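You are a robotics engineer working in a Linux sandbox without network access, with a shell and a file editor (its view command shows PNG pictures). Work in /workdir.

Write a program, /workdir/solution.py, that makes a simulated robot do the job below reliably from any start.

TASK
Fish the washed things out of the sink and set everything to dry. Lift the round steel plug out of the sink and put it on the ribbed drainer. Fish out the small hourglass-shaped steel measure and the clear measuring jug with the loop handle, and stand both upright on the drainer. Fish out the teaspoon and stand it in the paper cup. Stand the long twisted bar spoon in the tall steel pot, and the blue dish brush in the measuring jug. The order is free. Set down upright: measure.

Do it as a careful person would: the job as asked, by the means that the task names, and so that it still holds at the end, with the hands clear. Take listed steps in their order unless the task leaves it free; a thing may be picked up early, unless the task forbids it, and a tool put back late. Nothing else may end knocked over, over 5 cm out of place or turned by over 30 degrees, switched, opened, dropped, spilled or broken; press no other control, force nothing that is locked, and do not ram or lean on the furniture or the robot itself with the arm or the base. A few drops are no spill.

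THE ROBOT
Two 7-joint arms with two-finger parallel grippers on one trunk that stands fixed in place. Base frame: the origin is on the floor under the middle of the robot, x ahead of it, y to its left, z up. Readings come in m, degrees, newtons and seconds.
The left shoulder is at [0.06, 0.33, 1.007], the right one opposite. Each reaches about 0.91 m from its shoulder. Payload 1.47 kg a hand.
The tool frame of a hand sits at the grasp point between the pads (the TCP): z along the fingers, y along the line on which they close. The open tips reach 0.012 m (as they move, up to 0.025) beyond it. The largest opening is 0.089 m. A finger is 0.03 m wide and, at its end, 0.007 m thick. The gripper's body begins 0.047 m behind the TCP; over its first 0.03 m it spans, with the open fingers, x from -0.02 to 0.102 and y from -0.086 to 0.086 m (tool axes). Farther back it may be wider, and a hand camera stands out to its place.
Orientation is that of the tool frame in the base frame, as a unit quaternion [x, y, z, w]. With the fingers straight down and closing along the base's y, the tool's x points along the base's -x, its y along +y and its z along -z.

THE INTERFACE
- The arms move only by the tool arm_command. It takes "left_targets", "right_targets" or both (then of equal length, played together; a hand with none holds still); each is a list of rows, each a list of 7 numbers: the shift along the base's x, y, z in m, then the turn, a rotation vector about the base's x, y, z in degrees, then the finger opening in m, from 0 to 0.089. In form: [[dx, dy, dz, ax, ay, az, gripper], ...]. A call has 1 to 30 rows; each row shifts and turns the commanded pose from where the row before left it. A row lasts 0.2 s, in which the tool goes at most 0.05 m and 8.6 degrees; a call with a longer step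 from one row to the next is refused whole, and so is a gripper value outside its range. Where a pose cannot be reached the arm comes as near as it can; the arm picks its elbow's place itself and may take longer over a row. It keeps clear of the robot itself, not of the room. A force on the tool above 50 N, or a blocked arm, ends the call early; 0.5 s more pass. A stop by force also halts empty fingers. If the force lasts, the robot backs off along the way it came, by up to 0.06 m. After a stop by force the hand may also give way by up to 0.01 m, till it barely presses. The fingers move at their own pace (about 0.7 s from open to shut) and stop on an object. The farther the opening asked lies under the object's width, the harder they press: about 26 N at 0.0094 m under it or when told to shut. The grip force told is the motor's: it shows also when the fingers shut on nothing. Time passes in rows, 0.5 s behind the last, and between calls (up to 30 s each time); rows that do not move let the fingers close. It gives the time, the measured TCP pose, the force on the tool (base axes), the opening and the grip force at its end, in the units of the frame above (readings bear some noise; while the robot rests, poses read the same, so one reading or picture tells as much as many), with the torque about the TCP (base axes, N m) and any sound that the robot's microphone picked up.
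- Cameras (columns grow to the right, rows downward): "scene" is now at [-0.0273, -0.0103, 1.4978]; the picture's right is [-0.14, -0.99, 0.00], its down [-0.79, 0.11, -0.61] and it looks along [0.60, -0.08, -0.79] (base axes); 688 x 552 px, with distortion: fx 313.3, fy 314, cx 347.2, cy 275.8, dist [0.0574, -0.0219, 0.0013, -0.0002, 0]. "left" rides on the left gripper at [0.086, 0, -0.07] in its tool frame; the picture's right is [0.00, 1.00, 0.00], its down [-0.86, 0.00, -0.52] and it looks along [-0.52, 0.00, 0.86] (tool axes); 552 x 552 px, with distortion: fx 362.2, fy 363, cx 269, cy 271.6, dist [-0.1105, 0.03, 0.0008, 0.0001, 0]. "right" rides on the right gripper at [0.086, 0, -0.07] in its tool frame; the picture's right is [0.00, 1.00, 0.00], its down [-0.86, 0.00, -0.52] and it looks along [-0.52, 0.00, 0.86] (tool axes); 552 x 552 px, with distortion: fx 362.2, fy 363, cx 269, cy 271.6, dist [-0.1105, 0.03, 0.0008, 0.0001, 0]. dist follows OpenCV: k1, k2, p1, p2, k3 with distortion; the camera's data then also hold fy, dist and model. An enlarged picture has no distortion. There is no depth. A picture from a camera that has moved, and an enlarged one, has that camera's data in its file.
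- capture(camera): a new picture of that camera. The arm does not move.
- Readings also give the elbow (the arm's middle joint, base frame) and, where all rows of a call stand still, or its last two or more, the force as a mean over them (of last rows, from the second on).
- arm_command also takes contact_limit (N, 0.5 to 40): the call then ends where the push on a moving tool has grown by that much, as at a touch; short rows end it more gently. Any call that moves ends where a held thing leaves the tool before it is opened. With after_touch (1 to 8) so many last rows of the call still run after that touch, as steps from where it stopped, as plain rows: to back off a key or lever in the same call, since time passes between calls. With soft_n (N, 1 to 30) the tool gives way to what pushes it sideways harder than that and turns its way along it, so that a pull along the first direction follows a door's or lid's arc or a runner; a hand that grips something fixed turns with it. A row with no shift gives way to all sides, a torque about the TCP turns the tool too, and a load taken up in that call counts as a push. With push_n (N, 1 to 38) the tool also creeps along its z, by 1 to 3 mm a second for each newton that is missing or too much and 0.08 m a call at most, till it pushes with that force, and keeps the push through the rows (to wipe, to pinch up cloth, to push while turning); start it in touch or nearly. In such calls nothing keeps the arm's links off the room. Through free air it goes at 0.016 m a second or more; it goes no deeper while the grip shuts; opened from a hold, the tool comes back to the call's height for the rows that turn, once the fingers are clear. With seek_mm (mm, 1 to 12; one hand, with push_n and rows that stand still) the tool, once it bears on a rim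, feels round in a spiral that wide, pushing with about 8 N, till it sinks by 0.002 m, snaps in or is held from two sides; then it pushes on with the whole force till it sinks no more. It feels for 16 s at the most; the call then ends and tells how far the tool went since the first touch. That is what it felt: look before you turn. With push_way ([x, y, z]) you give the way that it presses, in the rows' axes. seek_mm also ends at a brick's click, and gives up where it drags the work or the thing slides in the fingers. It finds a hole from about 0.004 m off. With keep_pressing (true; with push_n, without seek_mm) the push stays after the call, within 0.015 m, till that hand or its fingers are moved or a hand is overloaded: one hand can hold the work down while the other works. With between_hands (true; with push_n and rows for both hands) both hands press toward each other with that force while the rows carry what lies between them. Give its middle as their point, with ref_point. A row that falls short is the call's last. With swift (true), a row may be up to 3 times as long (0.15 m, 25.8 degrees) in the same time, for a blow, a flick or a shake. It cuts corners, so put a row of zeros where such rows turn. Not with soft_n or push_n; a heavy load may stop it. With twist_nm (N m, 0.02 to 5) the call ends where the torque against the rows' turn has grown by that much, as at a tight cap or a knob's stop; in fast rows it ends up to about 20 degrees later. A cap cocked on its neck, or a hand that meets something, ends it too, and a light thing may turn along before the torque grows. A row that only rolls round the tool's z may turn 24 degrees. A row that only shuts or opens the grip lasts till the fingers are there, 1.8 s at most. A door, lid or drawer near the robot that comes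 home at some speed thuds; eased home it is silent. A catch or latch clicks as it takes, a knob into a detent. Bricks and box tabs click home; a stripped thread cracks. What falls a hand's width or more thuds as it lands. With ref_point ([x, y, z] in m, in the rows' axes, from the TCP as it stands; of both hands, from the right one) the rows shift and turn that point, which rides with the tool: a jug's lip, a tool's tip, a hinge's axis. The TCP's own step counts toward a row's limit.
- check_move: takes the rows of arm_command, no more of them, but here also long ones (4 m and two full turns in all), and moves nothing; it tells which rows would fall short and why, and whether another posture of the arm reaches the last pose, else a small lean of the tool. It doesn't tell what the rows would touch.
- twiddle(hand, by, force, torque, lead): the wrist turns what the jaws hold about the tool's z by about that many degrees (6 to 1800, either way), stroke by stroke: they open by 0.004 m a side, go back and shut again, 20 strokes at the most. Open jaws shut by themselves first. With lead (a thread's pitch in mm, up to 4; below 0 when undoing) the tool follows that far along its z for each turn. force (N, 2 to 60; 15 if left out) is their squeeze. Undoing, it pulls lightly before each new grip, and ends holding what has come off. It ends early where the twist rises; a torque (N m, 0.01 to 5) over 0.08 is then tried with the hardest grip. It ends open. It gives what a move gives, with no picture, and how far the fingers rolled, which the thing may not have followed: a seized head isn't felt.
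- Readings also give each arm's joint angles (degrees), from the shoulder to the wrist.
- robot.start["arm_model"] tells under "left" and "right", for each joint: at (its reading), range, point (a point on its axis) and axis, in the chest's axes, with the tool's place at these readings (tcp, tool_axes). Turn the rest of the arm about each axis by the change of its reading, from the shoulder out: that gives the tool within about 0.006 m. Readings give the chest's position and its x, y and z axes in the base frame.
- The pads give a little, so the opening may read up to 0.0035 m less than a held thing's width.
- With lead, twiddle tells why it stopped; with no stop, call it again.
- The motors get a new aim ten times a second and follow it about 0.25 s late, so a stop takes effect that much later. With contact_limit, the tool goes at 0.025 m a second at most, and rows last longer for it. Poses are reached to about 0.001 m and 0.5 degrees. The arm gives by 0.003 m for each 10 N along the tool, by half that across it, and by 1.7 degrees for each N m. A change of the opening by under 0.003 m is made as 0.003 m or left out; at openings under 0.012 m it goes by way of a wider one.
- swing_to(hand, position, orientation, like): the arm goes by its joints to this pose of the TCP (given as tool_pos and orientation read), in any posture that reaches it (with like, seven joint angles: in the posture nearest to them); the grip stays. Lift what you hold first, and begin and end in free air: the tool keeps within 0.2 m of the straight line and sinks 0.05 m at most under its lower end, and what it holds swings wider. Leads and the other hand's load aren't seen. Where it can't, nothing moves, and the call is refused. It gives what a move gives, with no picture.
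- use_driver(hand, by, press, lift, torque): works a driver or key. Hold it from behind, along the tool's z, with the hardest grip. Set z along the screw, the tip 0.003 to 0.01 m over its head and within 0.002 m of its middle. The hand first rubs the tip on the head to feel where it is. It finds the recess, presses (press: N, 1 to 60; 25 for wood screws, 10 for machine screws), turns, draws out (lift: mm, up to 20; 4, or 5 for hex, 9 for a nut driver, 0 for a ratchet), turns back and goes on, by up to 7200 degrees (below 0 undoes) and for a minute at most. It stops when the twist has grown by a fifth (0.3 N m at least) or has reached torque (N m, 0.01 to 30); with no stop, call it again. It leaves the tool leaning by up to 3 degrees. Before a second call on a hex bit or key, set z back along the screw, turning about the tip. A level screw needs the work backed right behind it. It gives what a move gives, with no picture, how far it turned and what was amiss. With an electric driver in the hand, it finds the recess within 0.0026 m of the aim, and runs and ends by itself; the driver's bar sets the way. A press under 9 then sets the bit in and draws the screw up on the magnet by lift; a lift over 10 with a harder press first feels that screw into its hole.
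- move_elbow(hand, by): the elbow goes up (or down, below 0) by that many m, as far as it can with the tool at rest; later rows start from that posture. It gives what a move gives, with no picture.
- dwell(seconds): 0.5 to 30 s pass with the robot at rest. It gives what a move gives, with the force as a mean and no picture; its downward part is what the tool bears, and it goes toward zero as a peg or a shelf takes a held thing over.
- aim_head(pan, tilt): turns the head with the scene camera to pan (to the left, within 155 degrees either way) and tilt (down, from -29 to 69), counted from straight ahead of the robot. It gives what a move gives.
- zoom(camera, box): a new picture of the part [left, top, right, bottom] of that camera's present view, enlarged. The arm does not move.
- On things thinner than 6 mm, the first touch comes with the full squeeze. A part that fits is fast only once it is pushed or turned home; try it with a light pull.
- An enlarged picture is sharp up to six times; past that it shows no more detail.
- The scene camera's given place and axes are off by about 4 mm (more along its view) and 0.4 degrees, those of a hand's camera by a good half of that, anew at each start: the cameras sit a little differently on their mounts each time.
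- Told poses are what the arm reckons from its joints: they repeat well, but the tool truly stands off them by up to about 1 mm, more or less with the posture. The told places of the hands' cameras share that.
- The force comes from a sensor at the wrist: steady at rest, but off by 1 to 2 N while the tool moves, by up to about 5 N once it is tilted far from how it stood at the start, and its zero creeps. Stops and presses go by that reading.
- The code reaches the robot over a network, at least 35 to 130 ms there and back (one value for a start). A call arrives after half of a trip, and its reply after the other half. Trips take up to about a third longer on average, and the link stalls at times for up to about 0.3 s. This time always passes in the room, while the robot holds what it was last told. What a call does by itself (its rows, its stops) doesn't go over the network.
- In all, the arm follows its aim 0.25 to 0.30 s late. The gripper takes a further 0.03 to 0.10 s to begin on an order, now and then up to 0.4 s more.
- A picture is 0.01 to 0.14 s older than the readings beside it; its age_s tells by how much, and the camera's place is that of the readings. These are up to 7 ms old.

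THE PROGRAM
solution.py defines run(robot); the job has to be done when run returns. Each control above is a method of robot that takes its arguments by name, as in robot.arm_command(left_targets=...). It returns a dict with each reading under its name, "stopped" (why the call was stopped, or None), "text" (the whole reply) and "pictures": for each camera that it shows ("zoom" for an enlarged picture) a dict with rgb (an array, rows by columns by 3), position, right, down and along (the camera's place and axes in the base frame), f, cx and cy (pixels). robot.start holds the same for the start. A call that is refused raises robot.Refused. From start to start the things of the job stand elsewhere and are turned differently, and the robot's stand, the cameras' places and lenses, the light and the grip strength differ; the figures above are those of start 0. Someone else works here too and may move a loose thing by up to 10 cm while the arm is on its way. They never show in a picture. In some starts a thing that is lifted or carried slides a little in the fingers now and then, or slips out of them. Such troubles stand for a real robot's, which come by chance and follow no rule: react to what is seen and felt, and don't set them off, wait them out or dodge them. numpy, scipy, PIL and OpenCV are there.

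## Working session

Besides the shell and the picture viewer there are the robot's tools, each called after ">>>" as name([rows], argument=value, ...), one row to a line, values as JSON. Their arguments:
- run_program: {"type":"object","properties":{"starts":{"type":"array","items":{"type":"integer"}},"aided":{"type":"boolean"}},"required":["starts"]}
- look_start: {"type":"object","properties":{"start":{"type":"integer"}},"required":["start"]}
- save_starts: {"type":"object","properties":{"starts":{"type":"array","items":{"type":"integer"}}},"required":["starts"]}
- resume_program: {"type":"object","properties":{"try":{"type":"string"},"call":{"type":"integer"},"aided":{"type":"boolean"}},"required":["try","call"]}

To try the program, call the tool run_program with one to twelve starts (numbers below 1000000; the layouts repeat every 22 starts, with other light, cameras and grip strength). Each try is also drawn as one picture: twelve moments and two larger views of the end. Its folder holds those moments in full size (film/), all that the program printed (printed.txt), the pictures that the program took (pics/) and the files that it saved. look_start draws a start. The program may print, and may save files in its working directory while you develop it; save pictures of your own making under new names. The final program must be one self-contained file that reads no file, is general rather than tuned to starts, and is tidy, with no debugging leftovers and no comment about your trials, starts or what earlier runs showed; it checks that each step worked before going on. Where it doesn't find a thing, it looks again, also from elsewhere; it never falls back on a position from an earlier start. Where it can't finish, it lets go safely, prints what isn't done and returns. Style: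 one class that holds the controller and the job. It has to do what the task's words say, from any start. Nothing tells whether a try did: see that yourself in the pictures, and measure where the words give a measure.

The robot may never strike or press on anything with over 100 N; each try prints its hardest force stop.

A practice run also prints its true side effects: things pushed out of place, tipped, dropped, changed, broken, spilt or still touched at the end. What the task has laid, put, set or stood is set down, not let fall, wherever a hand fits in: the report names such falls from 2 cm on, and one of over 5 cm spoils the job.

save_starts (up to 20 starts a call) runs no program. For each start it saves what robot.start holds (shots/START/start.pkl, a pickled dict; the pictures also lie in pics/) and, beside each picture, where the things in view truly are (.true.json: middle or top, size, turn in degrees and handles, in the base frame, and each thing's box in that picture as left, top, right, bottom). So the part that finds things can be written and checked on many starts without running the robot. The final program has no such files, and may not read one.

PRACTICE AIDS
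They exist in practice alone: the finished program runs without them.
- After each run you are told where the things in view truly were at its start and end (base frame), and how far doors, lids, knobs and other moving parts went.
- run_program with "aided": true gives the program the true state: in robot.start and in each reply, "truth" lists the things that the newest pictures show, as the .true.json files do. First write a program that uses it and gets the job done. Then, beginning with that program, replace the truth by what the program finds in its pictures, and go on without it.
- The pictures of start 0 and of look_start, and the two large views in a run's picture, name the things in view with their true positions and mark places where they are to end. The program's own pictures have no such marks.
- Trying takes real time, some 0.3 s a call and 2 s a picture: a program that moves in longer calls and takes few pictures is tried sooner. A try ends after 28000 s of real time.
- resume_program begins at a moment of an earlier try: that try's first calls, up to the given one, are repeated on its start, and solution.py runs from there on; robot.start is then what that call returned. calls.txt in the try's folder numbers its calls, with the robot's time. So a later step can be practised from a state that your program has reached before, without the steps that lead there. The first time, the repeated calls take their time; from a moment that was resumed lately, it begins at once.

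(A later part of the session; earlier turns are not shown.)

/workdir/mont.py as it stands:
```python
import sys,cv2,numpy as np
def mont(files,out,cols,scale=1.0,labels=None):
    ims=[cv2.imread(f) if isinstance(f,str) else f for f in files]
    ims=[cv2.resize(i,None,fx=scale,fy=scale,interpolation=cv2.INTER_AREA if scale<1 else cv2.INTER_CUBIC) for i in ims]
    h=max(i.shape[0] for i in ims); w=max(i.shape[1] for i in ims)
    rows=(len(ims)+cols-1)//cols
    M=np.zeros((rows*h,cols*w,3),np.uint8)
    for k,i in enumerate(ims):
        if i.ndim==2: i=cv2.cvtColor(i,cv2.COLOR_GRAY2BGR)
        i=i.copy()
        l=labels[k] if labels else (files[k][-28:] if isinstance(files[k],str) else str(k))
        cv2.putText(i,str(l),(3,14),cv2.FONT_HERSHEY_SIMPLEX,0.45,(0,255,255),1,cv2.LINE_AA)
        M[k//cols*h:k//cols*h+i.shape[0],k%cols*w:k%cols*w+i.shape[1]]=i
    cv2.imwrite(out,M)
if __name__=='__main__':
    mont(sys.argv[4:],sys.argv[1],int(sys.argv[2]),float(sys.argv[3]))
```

```bash
cd /workdir; cat > lst.py <<'E'
import json,pickle,sys
T={}
for s in range(26):
    d={}
    for c in ('scene','left','right'):
        for t in json.load(open(f'shots/{s}/pics/000_{c}.true.json'))['things']:
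            d[t['name']+('_top' if 'top' in t else '')]=t
    T[s]=d
names=sorted({k for d in T.values() for k in d})
print(names)
for n in names:
    if n<'steel s': continue
    print('==',n)
    for s in range(22):
        t=T[s].get(n)
        if t: print(s,[v for k,v in t.items() if k not in('name','box')])
for s in range(26):
    st=pickle.load(open(f'shots/{s}/start.pkl','rb'))
    print(s,st['left_tool_pos'],st['right_tool_pos'],st['left_orientation'],st['right_orientation'],st['chest position'],st['head pan, tilt'],st['pictures']['scene']['f'],st['pictures']['right']['f'])
E
python3 lst.py
```

```text
['bar spoon', 'dish brush', 'jug_top', 'measuring jug', 'paper cup', 'paper cup_top', 'plug', 'spirit measure', 'spoon pot_top', 'steel pot', 'steel sink cold tap head', 'steel sink drainer_top', 'steel sink hot tap head', 'teaspoon']
== steel sink cold tap head
6 [[0.746, -0.243, 1.073], [[0.746, -0.243, 1.076]], 'turns', [0.0, 0.0, 1.0], [0.746, -0.243, 1.054], 0.0, [0.0, 85.0]]
== steel sink drainer_top
0 [[0.631, 0.12, 0.895], [0.46, 0.51], -90.0]
1 [[0.581, 0.27, 0.895], [0.46, 0.51], -90.0]
2 [[0.531, 0.32, 0.895], [0.46, 0.51], -90.0]
3 [[0.681, 0.37, 0.895], [0.46, 0.51], -90.0]
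4 [[0.581, 0.27, 0.895], [0.46, 0.51], -90.0]
5 [[0.631, 0.27, 0.895], [0.46, 0.51], -90.0]
6 [[0.481, 0.37, 0.895], [0.46, 0.51], -90.0]
7 [[0.531, 0.32, 0.895], [0.46, 0.51], -90.0]
9 [[0.481, 0.07, 0.895], [0.46, 0.51], -90.0]
10 [[0.631, 0.32, 0.895], [0.46, 0.51], -90.0]
11 [[0.681, 0.37, 0.895], [0.46, 0.51], -90.0]
12 [[0.581, 0.32, 0.895], [0.46, 0.51], -90.0]
13 [[0.481, 0.22, 0.895], [0.46, 0.51], -90.0]
15 [[0.631, 0.22, 0.895], [0.46, 0.51], -90.0]
16 [[0.631, 0.22, 0.895], [0.46, 0.51], -90.0]
17 [[0.531, 0.22, 0.895], [0.46, 0.51], -90.0]
18 [[0.531, 0.22, 0.895], [0.46, 0.51], -90.0]
19 [[0.581, 0.27, 0.895], [0.46, 0.51], -90.0]
20 [[0.581, 0.22, 0.895], [0.46, 0.51], -90.0]
21 [[0.531, 0.22, 0.895], [0.46, 0.51], -90.0]
== steel sink hot tap head
2 [[0.796, -0.113, 1.073], [[0.796, -0.113, 1.076]], 'turns', [0.0, 0.0, 1.0], [0.796, -0.113, 1.054], 0.0, [0.0, 85.0]]
6 [[0.746, -0.063, 1.073], [[0.746, -0.063, 1.076]], 'turns', [0.0, 0.0, 1.0], [0.746, -0.063, 1.054], 0.0, [0.0, 85.0]]
13 [[0.746, -0.213, 1.073], [[0.746, -0.213, 1.076]], 'turns', [0.0, 0.0, 1.0], [0.746, -0.213, 1.054], 0.0, [0.0, 85.0]]
17 [[0.796, -0.213, 1.073], [[0.796, -0.213, 1.076]], 'turns', [0.0, 0.0, 1.0], [0.796, -0.213, 1.054], 0.0, [0.0, 85.0]]
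18 [[0.796, -0.213, 1.073], [[0.796, -0.213, 1.076]], 'turns', [0.0, 0.0, 1.0], [0.796, -0.213, 1.054], 0.0, [0.0, 85.0]]
== teaspoon
0 [[0.523, -0.261, 0.624], [0.14, 0.029, 0.014], 9.0, 0, [0.617, 0.631], [[0.504, -0.264, 0.624]]]
1 [[0.74, -0.211, 0.624], [0.14, 0.029, 0.014], -100.0, 0, [0.617, 0.631], [[0.743, -0.192, 0.624]]]
2 [[0.376, -0.106, 0.624], [0.14, 0.029, 0.014], 106.0, 0, [0.617, 0.631], [[0.382, -0.124, 0.624]]]
3 [[0.673, 0.047, 0.624], [0.14, 0.029, 0.014], 16.0, 0, [0.617, 0.631], [[0.654, 0.042, 0.624]]]
4 [[0.667, -0.208, 0.624], [0.14, 0.029, 0.014], -82.0, 0, [0.617, 0.631], [[0.664, -0.189, 0.624]]]
5 [[0.619, -0.094, 0.624], [0.14, 0.029, 0.014], -109.0, 0, [0.617, 0.631], [[0.625, -0.076, 0.624]]]
6 [[0.492, -0.084, 0.624], [0.14, 0.029, 0.014], -176.0, 0, [0.617, 0.631], [[0.511, -0.082, 0.624]]]
7 [[0.331, -0.222, 0.624], [0.14, 0.029, 0.014], -128.0, 0, [0.617, 0.631], [[0.343, -0.207, 0.624]]]
8 [[0.487, -0.2, 0.624], [0.14, 0.029, 0.014], 40.0, 0, [0.617, 0.631], [[0.472, -0.212, 0.624]]]
9 [[0.327, -0.27, 0.624], [0.14, 0.029, 0.014], 171.0, 0, [0.617, 0.631], [[0.346, -0.273, 0.624]]]
10 [[0.508, -0.062, 0.624], [0.14, 0.029, 0.014], -45.0, 0, [0.617, 0.631], [[0.494, -0.048, 0.624]]]
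11 [[0.563, -0.185, 0.624], [0.14, 0.029, 0.014], 86.0, 0, [0.617, 0.631], [[0.562, -0.204, 0.624]]]
12 [[0.46, -0.305, 0.624], [0.14, 0.029, 0.014], -95.0, 0, [0.617, 0.631], [[0.462, -0.286, 0.624]]]
13 [[0.292, -0.393, 0.624], [0.14, 0.029, 0.014], 66.0, 0, [0.617, 0.631], [[0.284, -0.411, 0.624]]]
14 [[0.697, -0.023, 0.624], [0.14, 0.029, 0.014], -169.0, 0, [0.617, 0.631], [[0.716, -0.019, 0.624]]]
15 [[0.472, -0.214, 0.624], [0.14, 0.029, 0.014], -137.0, 0, [0.617, 0.631], [[0.486, -0.201, 0.624]]]
16 [[0.499, -0.326, 0.624], [0.14, 0.029, 0.014], -44.0, 0, [0.617, 0.631], [[0.485, -0.312, 0.624]]]
17 [[0.311, -0.368, 0.624], [0.14, 0.029, 0.014], 78.0, 0, [0.617, 0.631], [[0.307, -0.387, 0.624]]]
18 [[0.388, -0.086, 0.624], [0.14, 0.029, 0.014], -5.0, 0, [0.617, 0.631], [[0.369, -0.084, 0.624]]]
19 [[0.462, -0.272, 0.624], [0.14, 0.029, 0.014], 64.0, 0, [0.617, 0.631], [[0.454, -0.289, 0.624]]]
20 [[0.462, -0.204, 0.624], [0.14, 0.029, 0.014], 51.0, 0, [0.617, 0.631], [[0.45, -0.219, 0.624]]]
21 [[0.662, -0.22, 0.624], [0.14, 0.029, 0.014], 24.0, 0, [0.617, 0.631], [[0.644, -0.228, 0.624]]]
0 [0.3866, 0.0623, 1.1183] [0.3203, -0.2258, 1.2085] [0.0, 1.0, 0.0, 0.0] [0.0, 1.0, 0.0, 0.0] [-0.0001, 0.0, 1.0071] [-7.8, 52.6] 313.3 362.2
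1 [0.3302, 0.2107, 1.2446] [0.3655, -0.1417, 1.2097] [0.0, 1.0, 0.0, 0.0] [0.0, 1.0, 0.0, 0.0] [-0.0001, -0.0, 1.0069] [7.9, 50.2] 315.5 362.2
2 [0.3406, 0.1925, 1.1783] [0.3884, -0.0488, 1.1998] [0.0, 1.0, 0.0, 0.0] [-0.001, 1.0, 0.0, 0.0] [0.0, -0.0, 1.0071] [8.9, 54.8] 324.9 362.2
3 [0.3111, 0.2369, 1.1473] [0.3765, -0.1082, 1.1422] [0.0, 1.0, 0.0, 0.0] [0.0, 1.0, 0.0, 0.0] [-0.0, 0.0001, 1.007] [22.2, 44.1] 279.7 362.2
4 [0.3479, 0.1799, 1.1151] [0.3652, -0.1414, 1.15] [-0.001, 1.0, 0.0, 0.0] [0.0, 1.0, 0.0, 0.0] [0.0, 0.0, 1.007] [2.4, 50.4] 338.9 362.2
5 [0.3271, 0.215, 1.1842] [0.3682, -0.1344, 1.2237] [-0.001, 1.0, -0.001, 0.0] [-0.002, 1.0, -0.001, 0.002] [0.0001, 0.0002, 1.007] [4.5, 46.5] 271.4 362.2
6 [0.34, 0.3127, 1.1836] [0.3891, -0.0412, 1.196] [0.001, 1.0, 0.0, -0.002] [-0.001, 1.0, 0.0, 0.0] [0.0001, -0.0, 1.0072] [15.2, 55.1] 268.9 362.2
7 [0.3387, 0.3151, 1.1932] [0.3188, -0.0343, 1.2078] [0.0, 1.0, 0.0, 0.0] [-0.001, 1.0, 0.001, 0.0] [-0.0, -0.0002, 1.0069] [8.1, 56.3] 275.3 362.2
8 [0.2945, 0.1252, 1.28] [0.3127, -0.0673, 1.2324] [0.0, 1.0, 0.0, 0.0] [-0.001, 1.0, 0.0, 0.0] [0.0001, 0.0001, 1.0071] [7.0, 55.6] 327.7 362.2
9 [0.3856, 0.0676, 1.2069] [0.3494, -0.1772, 1.2248] [0.0, 1.0, 0.001, -0.001] [0.0, 1.0, -0.001, 0.0] [0.0001, 0.0002, 1.007] [-14.4, 53.3] 340.6 362.2
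10 [0.3305, 0.2105, 1.1349] [0.3796, -0.0964, 1.2] [0.0, 1.0, 0.0, 0.0] [0.0, 1.0, 0.0, 0.0] [-0.0001, -0.0002, 1.007] [4.6, 47.0] 275.5 362.2
11 [0.3383, 0.1977, 1.1763] [0.3818, -0.0873, 1.1364] [0.0, 1.0, 0.0, 0.0] [0.0, 1.0, 0.0, 0.0] [0.0001, 0.0, 1.0071] [11.4, 47.0] 269.5 362.2
12 [0.3824, 0.2602, 1.1202] [0.3704, -0.1268, 1.1389] [0.0, 1.0, -0.001, 0.0] [0.0, 1.0, 0.0, -0.001] [-0.0001, 0.0001, 1.0071] [7.4, 44.5] 293.0 362.2
13 [0.3763, 0.1093, 1.2133] [0.347, -0.181, 1.2418] [-0.001, 1.0, 0.0, 0.0] [-0.001, 1.0, 0.002, 0.001] [-0.0001, -0.0001, 1.0071] [-1.4, 57.6] 276.0 362.2
14 [0.3215, 0.2231, 1.194] [0.3825, -0.0853, 1.1322] [0.0, 1.0, 0.001, -0.001] [0.001, 1.0, 0.0, 0.0] [0.0, 0.0001, 1.007] [10.0, 43.2] 275.7 362.2
15 [0.351, 0.1734, 1.2024] [0.3661, -0.1385, 1.1166] [0.0, 1.0, 0.001, 0.0] [-0.001, 1.0, -0.001, 0.0] [0.0001, 0.0001, 1.0069] [-2.8, 43.6] 273.8 362.2
16 [0.3589, 0.1562, 1.1634] [0.3621, -0.1503, 1.1759] [0.0, 1.0, 0.0, 0.0] [0.0, 1.0, -0.001, 0.0] [-0.0, 0.0, 1.0069] [7.1, 47.6] 273.9 362.2
17 [0.3508, 0.1745, 1.1276] [0.3769, -0.1065, 1.1564] [0.0, 1.0, 0.0, 0.0] [0.001, 1.0, 0.0, -0.001] [0.0001, 0.0001, 1.007] [8.8, 48.8] 303.1 362.2
18 [0.3814, 0.264, 1.1476] [0.4602, -0.0488, 1.1181] [-0.002, 1.0, 0.0, 0.001] [0.0, 1.0, 0.0, 0.0] [0.0001, -0.0001, 1.007] [1.6, 49.6] 311.0 362.2
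19 [0.343, 0.19, 1.2317] [0.3727, -0.1208, 1.2241] [-0.001, 1.0, -0.001, 0.0] [-0.001, 1.0, 0.0, 0.0] [0.0002, 0.0001, 1.007] [6.3, 51.6] 294.1 362.2
20 [0.2582, 0.1894, 1.276] [0.3749, -0.1132, 1.1888] [0.001, 1.0, -0.001, 0.0] [0.0, 1.0, 0.0, 0.0] [-0.0001, 0.0, 1.0069] [-0.1, 47.7] 349.1 362.2
21 [0.3554, 0.1637, 1.1583] [0.3705, -0.127, 1.1372] [0.0, 1.0, 0.0, 0.0] [0.0, 1.0, 0.0, 0.0] [-0.0002, 0.0001, 1.0071] [-3.6, 44.1] 276.8 362.2
22 [0.3788, 0.0975, 1.124] [0.341, -0.1921, 1.1404] [0.0, 1.0, 0.001, 0.0] [-0.001, 1.0, 0.0, 0.0] [0.0, 0.0, 1.0068] [4.3, 50.9] 297.0 362.2
23 [0.3613, 0.1518, 1.2143] [0.2966, -0.1197, 1.2881] [0.0, 1.0, 0.0, 0.0] [-0.001, 1.0, 0.0, 0.001] [0.0001, 0.0002, 1.007] [7.6, 46.9] 280.7 362.2
24 [0.3283, 0.214, 1.1539] [0.3838, -0.0784, 1.2183] [-0.001, 1.0, 0.0, 0.0] [0.0, 1.0, 0.001, 0.0] [0.0001, -0.0, 1.0071] [7.3, 54.6] 322.6 362.2
25 [0.3808, 0.2636, 1.116] [0.3852, -0.0741, 1.1397] [-0.001, 1.0, 0.0, 0.001] [0.001, 1.0, 0.001, 0.001] [0.0, 0.0001, 1.0071] [13.5, 47.6] 315.4 362.2
```

View /workdir/v/a.png

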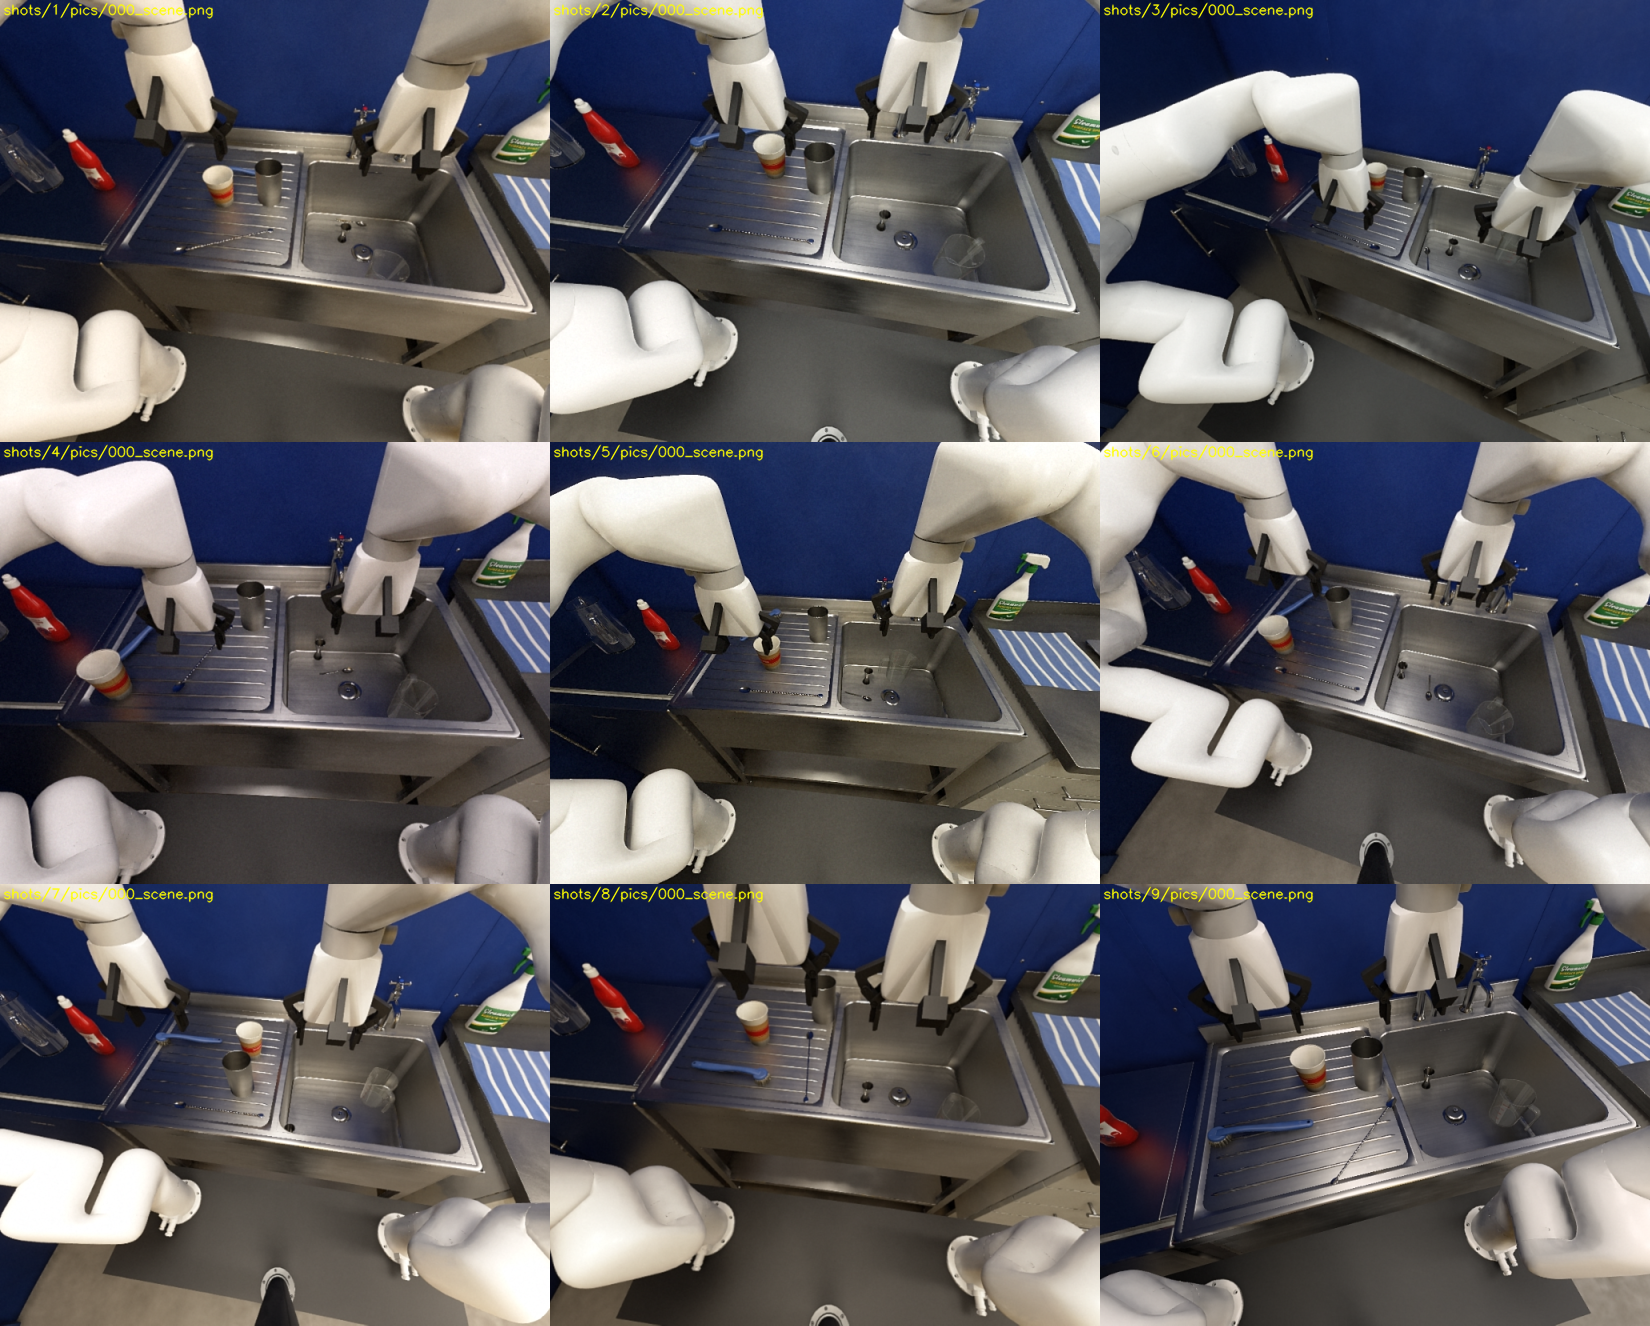

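```bash
cd /workdir
cat > base.py <<'E'
import numpy as np, pickle, cv2
from scipy.spatial.transform import Rotation as Rot
DOWN=np.array([[-1,0,0],[0,1,0],[0,0,-1.]])
def Rz(a): return Rot.from_euler('z',a,degrees=True).as_matrix()
def Ry(a): return Rot.from_euler('y',a,degrees=True).as_matrix()
def Rx(a): return Rot.from_euler('x',a,degrees=True).as_matrix()
CAMP=np.array([0.086,0,-0.07]); CAMA=np.array([-0.5176,0,0.8556])
class B:
    def __init__(s,robot):
        s.r=robot; s.last=robot.start; s.g={'left':0.089,'right':0.089}; s.log=[]
        s.truth={}
        s.up(robot.start)
    def up(s,r):
        if 'left_tool_pos' in r: s.last=r
        t=r.get('truth') or []
        if isinstance(t,dict): t=t.get('things',[])
        for x in t: s.truth[x['name']+('_top' if 'top' in x else '')]=x
        return r
    def pose(s,h): return np.array(s.last[h+'_tool_pos']),Rot.from_quat(s.last[h+'_orientation']).as_matrix()
    def move(s,h,p,R=None,g=None,step=0.04,astep=7,**k):
        p0,R0=s.pose(h)
        if R is None: R=R0
        if g is not None: s.g[h]=g
        d=np.array(p)-p0; w=Rot.from_matrix(R@R0.T).as_rotvec(degrees=True)
        n=int(max(1,np.ceil(np.linalg.norm(d)/step),np.ceil(np.linalg.norm(w)/astep)))
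        rows=[[*(d/n),*(w/n),s.g[h]]]*n
        for i in range(0,n,30):
            r=s.up(s.r.arm_command(**{h+'_targets':[list(map(float,x)) for x in rows[i:i+30]]},**k))
            if r['stopped']: print('stopped',r['stopped']); break
        e=np.linalg.norm(s.pose(h)[0]-p)
        if e>0.004: print('short',h,p,e)
        return r
    def look(s,h,target,dist,yaw=0,tilt=0):
        """camera looks at target; tilt 0 = straight down, positive = forward"""
        R=Rz(yaw)@Ry(31.17-tilt)@DOWN
        c=np.array(target)-dist*(R@CAMA)
        return s.move(h,c-R@CAMP,R)
    def cap(s,c,name):
        r=s.up(s.r.capture(camera=c)); p=r['pictures'][c]; s.save(name,p,r); return p
    def zoom(s,c,box,name):
        r=s.up(s.r.zoom(camera=c,box=[int(x) for x in box])); p=r['pictures']['zoom']; s.save(name,p,r); return p
    def save(s,name,p,r):
        pickle.dump(dict(pic=p,state={k:v for k,v in s.last.items() if k not in('pictures','text')},truth=dict(s.truth)),open(name+'.pkl','wb'))
E
cat > e1.py <<'E'
def run(robot):
    b=B(robot); T=b.truth
    print(type(robot.start['truth']), list(T))
    D=np.array(T['steel sink drainer_top']['top']); C=D+[0.005,-0.523,0]
    r=b.move('left',[0.25,0.55,1.3]); print(r['text']); print(r.keys(), r['pictures'].keys())
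    b.move('right',[0.25,-0.55,1.3])
    b.cap('scene','scene')
    b.zoom('scene',[172,100,516,376],'scenez')
    for i,(dx,dy,z) in enumerate([(-0.1,0,1.3),(0,0.1,1.25),(0,-0.1,1.25),(0.0,0,1.0)]):
        b.look('right',[C[0]+dx,C[1]+dy,0.617],z-0.617,0,5)
        b.cap('right',f'basin{i}')
    for n in ['plug','spirit measure','teaspoon','measuring jug']:
        c=np.array(T[n]['centre'])
        b.look('right',C*[1,1,0]+[0,0,0.617],0.42,0,5)
        p=b.last
        pic=b.cap('right','tmp') if n=='plug' else pic
        v=c-pic['position']; u=pic['cx']+pic['f']*v@pic['right']/(v@pic['along']); w=pic['cy']+pic['f']*v@pic['down']/(v@pic['along'])
        h={'plug':46,'spirit measure':46,'teaspoon':80,'measuring jug':120}[n]
        try: b.zoom('right',[max(0,u-h),max(0,w-h),min(551,u+h),min(551,w+h)],'z_'+n.replace(' ','_'))
        except robot.Refused as e: print(e)
    b.move('right',[C[0]-0.1,C[1],1.25],DOWN)
    b.move('right',[0.25,-0.5,1.3],DOWN)
    for i,(dx,dy,z) in enumerate([(-0.05,0,1.4),(0,0.1,1.35),(0,-0.1,1.35)]):
        b.look('left',[D[0]+dx,D[1]+dy,0.895],z-0.895,0,5)
        b.cap('left',f'drain{i}')
E
cat base.py e1.py > solution.py
```

```text
(no output)
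```

>>> run_program(starts=[2], aided=true)

```text
start 2: the program ran to its end; ended at 27 s after 29 calls; force stops 0; side effects: none; picture: runs/003_start2/film.png
truly, at the start (base frame, m): plug middle [0.538, -0.195, 0.63], turned -94.0 degrees; steel sink drainer top [0.531, 0.32, 0.895], turned -90.0 degrees; spirit measure middle [0.579, -0.107, 0.661], turned -137.0 degrees; bar spoon middle [0.31, 0.25, 0.899], turned 90.0 degrees; teaspoon middle [0.376, -0.106, 0.624], turned 106.0 degrees; paper cup top [0.544, 0.274, 0.9], turned 89.0 degrees; measuring jug middle [0.444, -0.357, 0.689], turned -49.0 degrees; dish brush middle [0.67, 0.478, 0.915], turned 129.0 degrees; jug top [0.434, -0.346, 0.621], turned -49.0 degrees; steel pot middle [0.513, 0.124, 0.96], turned 59.0 degrees; paper cup middle [0.544, 0.274, 0.951], turned 89.0 degrees; steel sink hot tap head middle [0.796, -0.113, 1.073], turned to 0.0 degrees (shut 0.0, open 85.0)
truly, at the end (base frame, m): plug middle [0.538, -0.195, 0.63], turned -94.0 degrees; steel sink drainer top [0.531, 0.32, 0.895], turned -90.0 degrees; spirit measure middle [0.579, -0.107, 0.661], turned -137.0 degrees; bar spoon middle [0.31, 0.25, 0.899], turned 90.0 degrees; teaspoon middle [0.376, -0.106, 0.624], turned 106.0 degrees; paper cup top [0.544, 0.274, 0.9], turned 89.0 degrees; measuring jug middle [0.444, -0.357, 0.689], turned -49.0 degrees; dish brush middle [0.67, 0.478, 0.915], turned 129.0 degrees; jug top [0.434, -0.346, 0.621], turned -49.0 degrees; paper cup middle [0.544, 0.274, 0.951], turned 89.0 degrees; steel pot middle [0.513, 0.124, 0.96], turned 59.0 degrees
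truly, parts that move: steel sink hot tap head turns from 0 (shut) to 85 (open) degrees: 0 at the start, 0 to 0 on the way, 0 at the end; steel sink cold tap head turns from 0 (shut) to 85 (open) degrees: 0 at the start, 0 to 0 on the way, 0 at the end
<class 'list'> ['plug', 'steel sink drainer_top', 'spirit measure', 'bar spoon', 'teaspoon', 'paper cup_top', 'measuring jug', 'dish brush', 'jug_top', 'steel pot', 'paper cup', 'steel sink hot tap head']
time_s: 2.6
left_tool_pos: [0.2496, 0.5505, 1.3004]
left_orientation: [0.001, 1.0, -0.003, 0.001]
left_ft_force: [0.0, -0.4, 0.2]
left_moment: [0.06, -0.02, 0.0]
left_grip_width: 0.0888
left_grasp_force: 0.1
left_joint angles: [77.9, -52.0, -28.7, 67.3, -50.8, 150.9, -168.0]
left_elbow: [0.0418, 0.533, 1.2239]
right_tool_pos: [0.3885, -0.049, 1.1998]
right_orientation: [0.0, 1.0, 0.0, 0.0]
right_ft_force: [-0.1, 0.0, -0.1]
right_moment: [-0.01, -0.01, 0.0]
right_grip_width: 0.0888
right_grasp_force: 0.0
right_joint angles: [35.9, -3.2, 4.4, 81.7, 0.2, 101.5, -139.7]
right_elbow: [0.087, -0.306, 1.3019]
left joints allow a turn about the tool's z of: [10.0, -360.0]
chest position: [0.0001, -0.0001, 1.0071]
chest axes: [[1.0, 0.0, 0.0], [0.0, 1.0, 0.0001], [0.0, -0.0001, 1.0]]
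head pan, tilt: [8.9, 54.8]
dict_keys(['stopped', 'text', 'time_s', 'left_tool_pos', 'left_orientation', 'left_ft_force', 'left_moment', 'left_grip_width', 'left_grasp_force', 'left_joint angles', 'left_elbow', 'right_tool_pos', 'right_orientation', 'right_ft_force', 'right_moment', 'right_grip_width', 'right_grasp_force', 'right_joint angles', 'right_elbow', "left joints allow a turn about the tool's z of", 'chest position', 'chest axes', 'head pan, tilt', 'truth', 'pictures']) dict_keys([])
short right [ 0.52712022 -0.103       1.14682363] 0.05827173592836815
short left [0.48328055 0.32       1.29731359] 0.1270734748409782
short left [0.53764006 0.42       1.24750499] 0.14420631637814119
short left [0.53764006 0.22       1.24750499] 0.22103317717200244
```

```bash
cd /workdir; ls runs/003_start2 runs/003_start2/pics; cat runs/003_start2/calls.txt | cut -c1-200 | head -12; python3 mont.py v/a.png 3 1 runs/003_start2/pics/*.png
```

```text
runs/003_start2:
basin0.pkl
basin1.pkl
basin2.pkl
basin3.pkl
calls.txt
drain0.pkl
drain1.pkl
drain2.pkl
film
film.png
pics
printed.txt
scene.pkl
scenez.pkl
solution.py
tmp.pkl
z_measuring_jug.pkl
z_plug.pkl
z_spirit_measure.pkl
z_teaspoon.pkl

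runs/003_start2/pics:
000_left.json
000_left.png
000_right.json
000_right.png
000_scene.json
000_scene.png
004_scene.json
004_scene.png
005_zoom.json
005_zoom.png
007_right.json
007_right.png
009_right.json
009_right.png
012_right.json
012_right.png
014_right.json
014_right.png
016_right.json
016_right.png
017_zoom.json
017_zoom.png
019_zoom.json
019_zoom.png
021_zoom.json
021_zoom.png
024_zoom.json
024_zoom.png
029_left.json
029_left.png
031_left.json
031_left.png
033_left.json
033_left.png
1 2.6 s arm_command
2 6.0 s arm_command
3 6.1 s capture
4 6.1 s zoom
5 8.9 s arm_command
6 9.0 s capture
7 10.2 s arm_command
8 10.3 s capture
9 11.9 s arm_command
10 11.9 s capture
11 13.9 s arm_command
12 14.0 s capture
```

```bash
cd /workdir/runs/003_start2/pics; python3 ../../../mont.py /workdir/v/a.png 3 0.9 005_zoom.png 007_right.png 014_right.png 017_zoom.png 019_zoom.png 021_zoom.png 024_zoom.png 029_left.png 031_left.png; cat 017_zoom.json; python3 -c "
import cv2
for f in ['005','017','021','024']: print(cv2.imread(f+'_zoom.png').shape)"
```

```text
{"position": [0.4986, -0.2032, 1.0366], "right": [0.0052, 1.0, -0.0044], "down": [0.9959, -0.0047, 0.0906], "along": [0.0906, -0.0049, -0.9959], "f": 2164.6, "cx": 221.8, "cy": 267.7, "age_s": 0.036}(548, 688, 3)
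(552, 552, 3)
(552, 552, 3)
(552, 552, 3)
```

View /workdir/v/a.png

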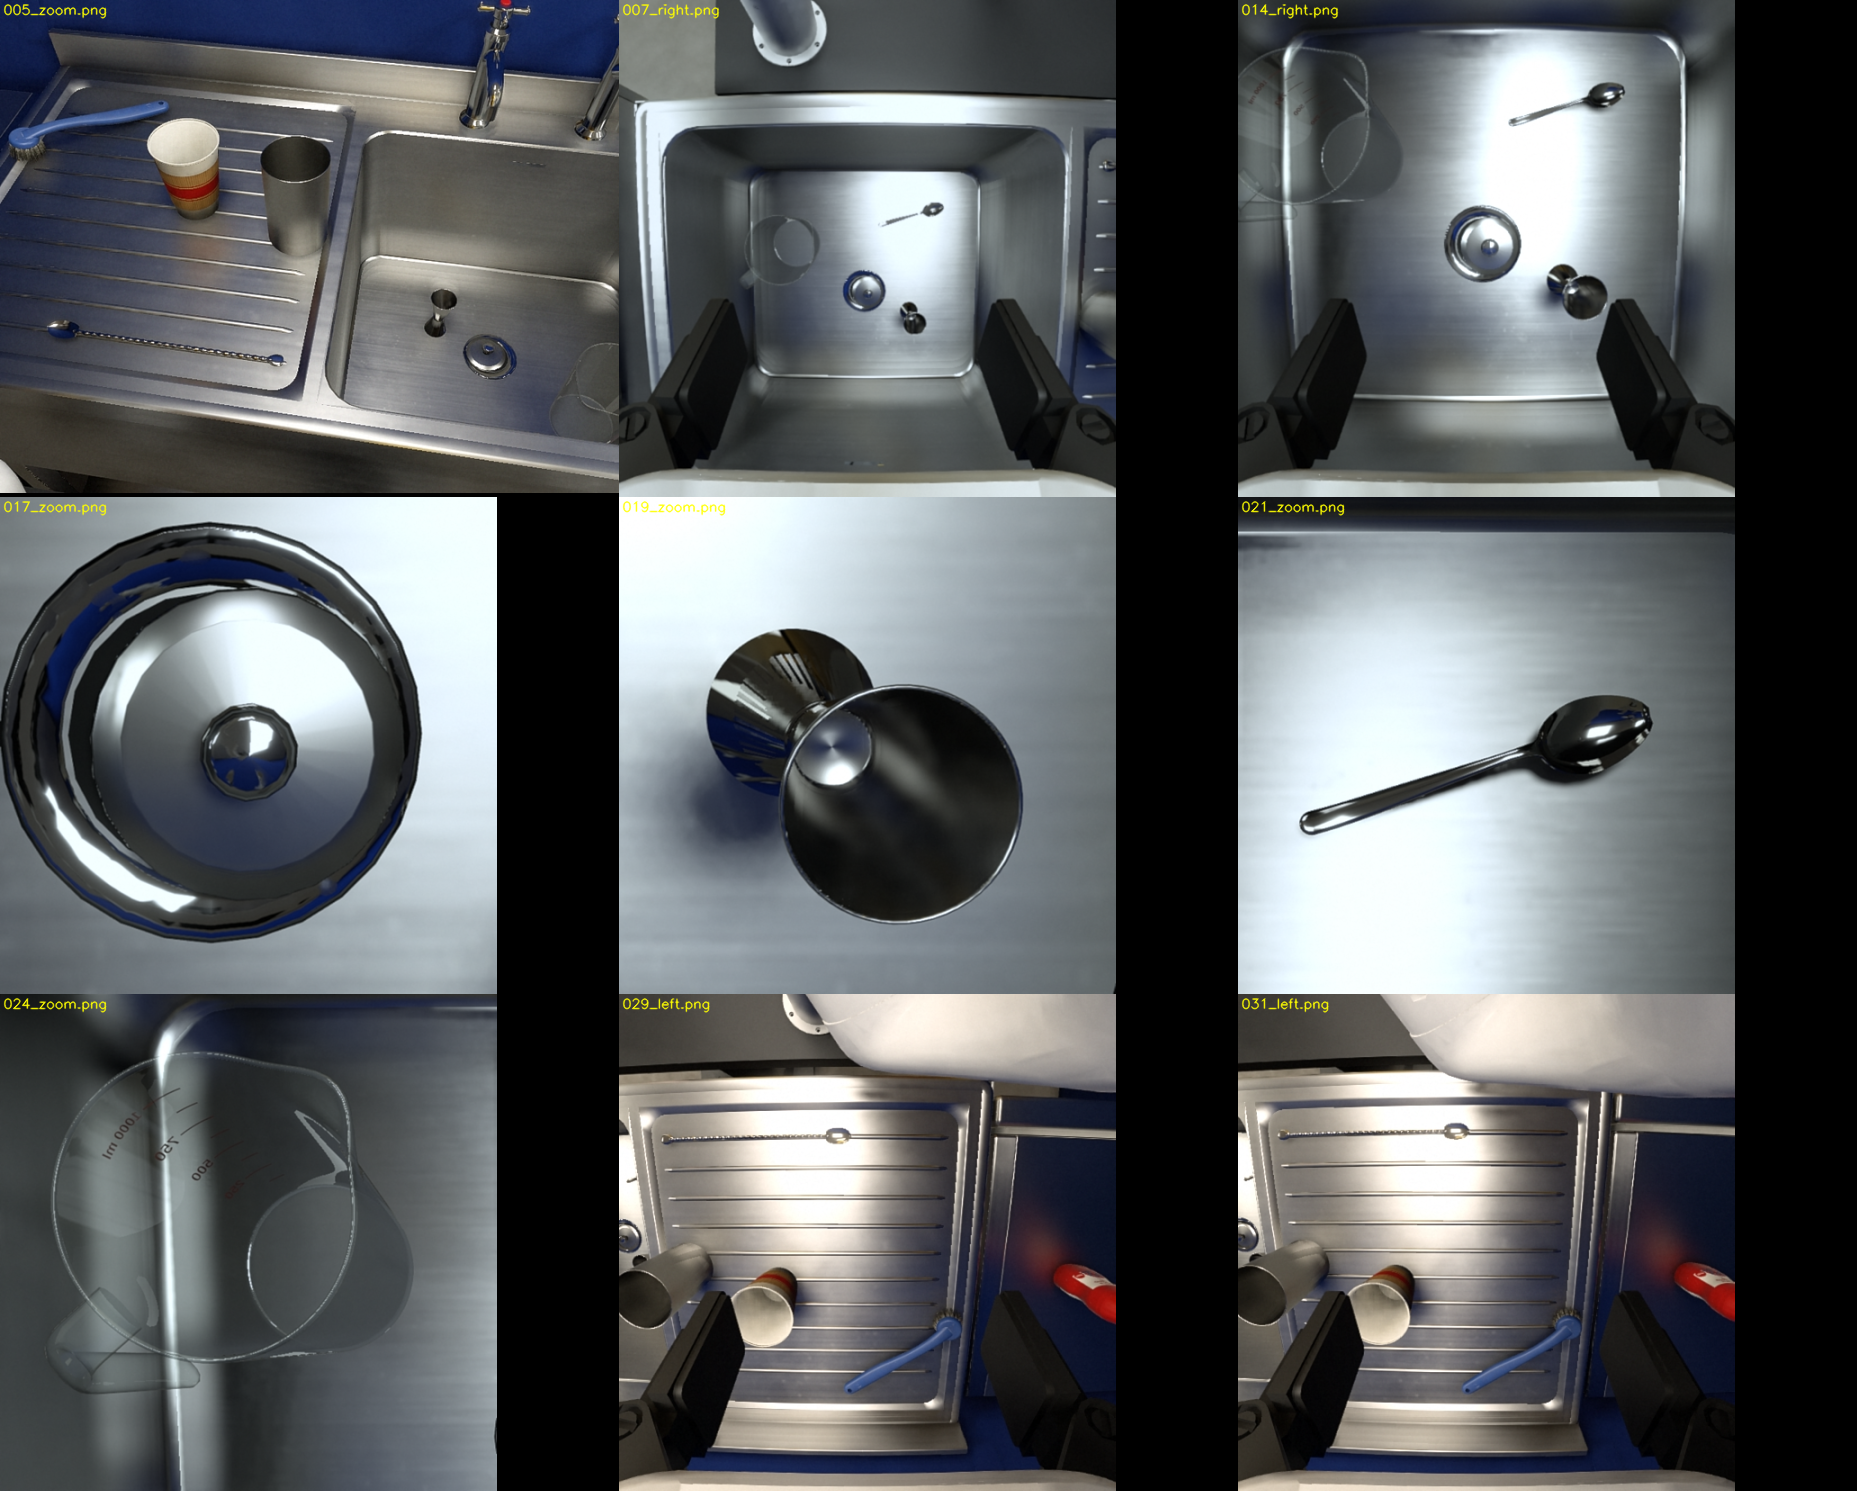

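```bash
cd /workdir; cat > vis.py <<'E'
import numpy as np, cv2, pickle
def project(pic,P):
    v=np.asarray(P,float)-pic['position']
    z=v@pic['along']; z=np.where(z>1e-3,z,1e-3)
    x=v@pic['right']/z; y=v@pic['down']/z
    if pic.get('dist') is not None:
        k1,k2,p1,p2,k3=pic['dist']; r2=np.minimum(x*x+y*y,3.0)
        g=1+k1*r2+k2*r2*r2+k3*r2**3
        x,y=x*g+2*p1*x*y+p2*(r2+2*x*x),y*g+p1*(r2+2*y*y)+2*p2*x*y
    return np.stack([pic['cx']+pic['f']*x,pic['cy']+pic.get('fy',pic['f'])*y],-1)
def ray(pic,uv):
    uv=np.array(uv,float).reshape(-1,1,2)
    K=np.array([[pic['f'],0,pic['cx']],[0,pic.get('fy',pic['f']),pic['cy']],[0,0,1]])
    n=cv2.undistortPoints(uv,K,np.array(pic.get('dist',np.zeros(5)),float)).reshape(-1,2)
    return n[:,:1]*pic['right']+n[:,1:]*pic['down']+pic['along']
def onplane(pic,uv,z):
    d=ray(pic,uv); return pic['position']+d*((z-pic['position'][2])/d[:,2:])
def rect(pic,c,hx,hy,z,res):
    xs=np.arange(hx,-hx,-res); ys=np.arange(hy,-hy,-res)
    X,Y=np.meshgrid(c[0]+xs,c[1]+ys,indexing='ij')
    uv=project(pic,np.stack([X,Y,np.full_like(X,z)],-1)).astype(np.float32)
    return cv2.remap(pic['rgb'],uv[...,0],uv[...,1],cv2.INTER_CUBIC)
def grid(im,hx,hy,res,step=0.05):
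    im=im.copy()
    for k in range(-20,21):
        r=int(round((hx-k*step)/res)); c=int(round((hy-k*step)/res))
        if 0<=r<im.shape[0]:
            im[r,::6]=(255,255,0); cv2.putText(im,'%.2f'%(k*step),(2,r-2),0,0.4,(0,255,0),1)
        if 0<=c<im.shape[1]:
            im[::6,c]=(255,255,0); cv2.putText(im,'%.2f'%(k*step),(c+2,12),0,0.4,(0,255,0),1)
    return im
def load(f): return pickle.load(open(f,'rb'))
def show(im,f='v/a.png'): cv2.imwrite(f,im[...,::-1] if im.ndim==3 else im)
E
python3 -c "
from vis import *
from mont import mont
R='runs/003_start2/'
D=np.array([0.531,0.32]); C=D+[0,-0.523]
a=grid(rect(load(R+'basin0.pkl')['pic'],C,0.36,0.36,0.9,0.0008),0.36,0.36,0.0008)
b=grid(rect(load(R+'basin3.pkl')['pic'],C,0.36,0.36,0.617,0.0008),0.36,0.36,0.0008)
c=grid(rect(load(R+'drain0.pkl')['pic'],D,0.36,0.36,0.895,0.0008),0.36,0.36,0.0008)
d=grid(rect(load(R+'scene.pkl')['pic'],D+[0,-0.26],0.45,0.6,0.905,0.00134),0.45,0.6,0.00134)
mont([i[...,::-1] for i in (a,b,c,d)],'v/a.png',2)
"
```

```text
(no output)
```

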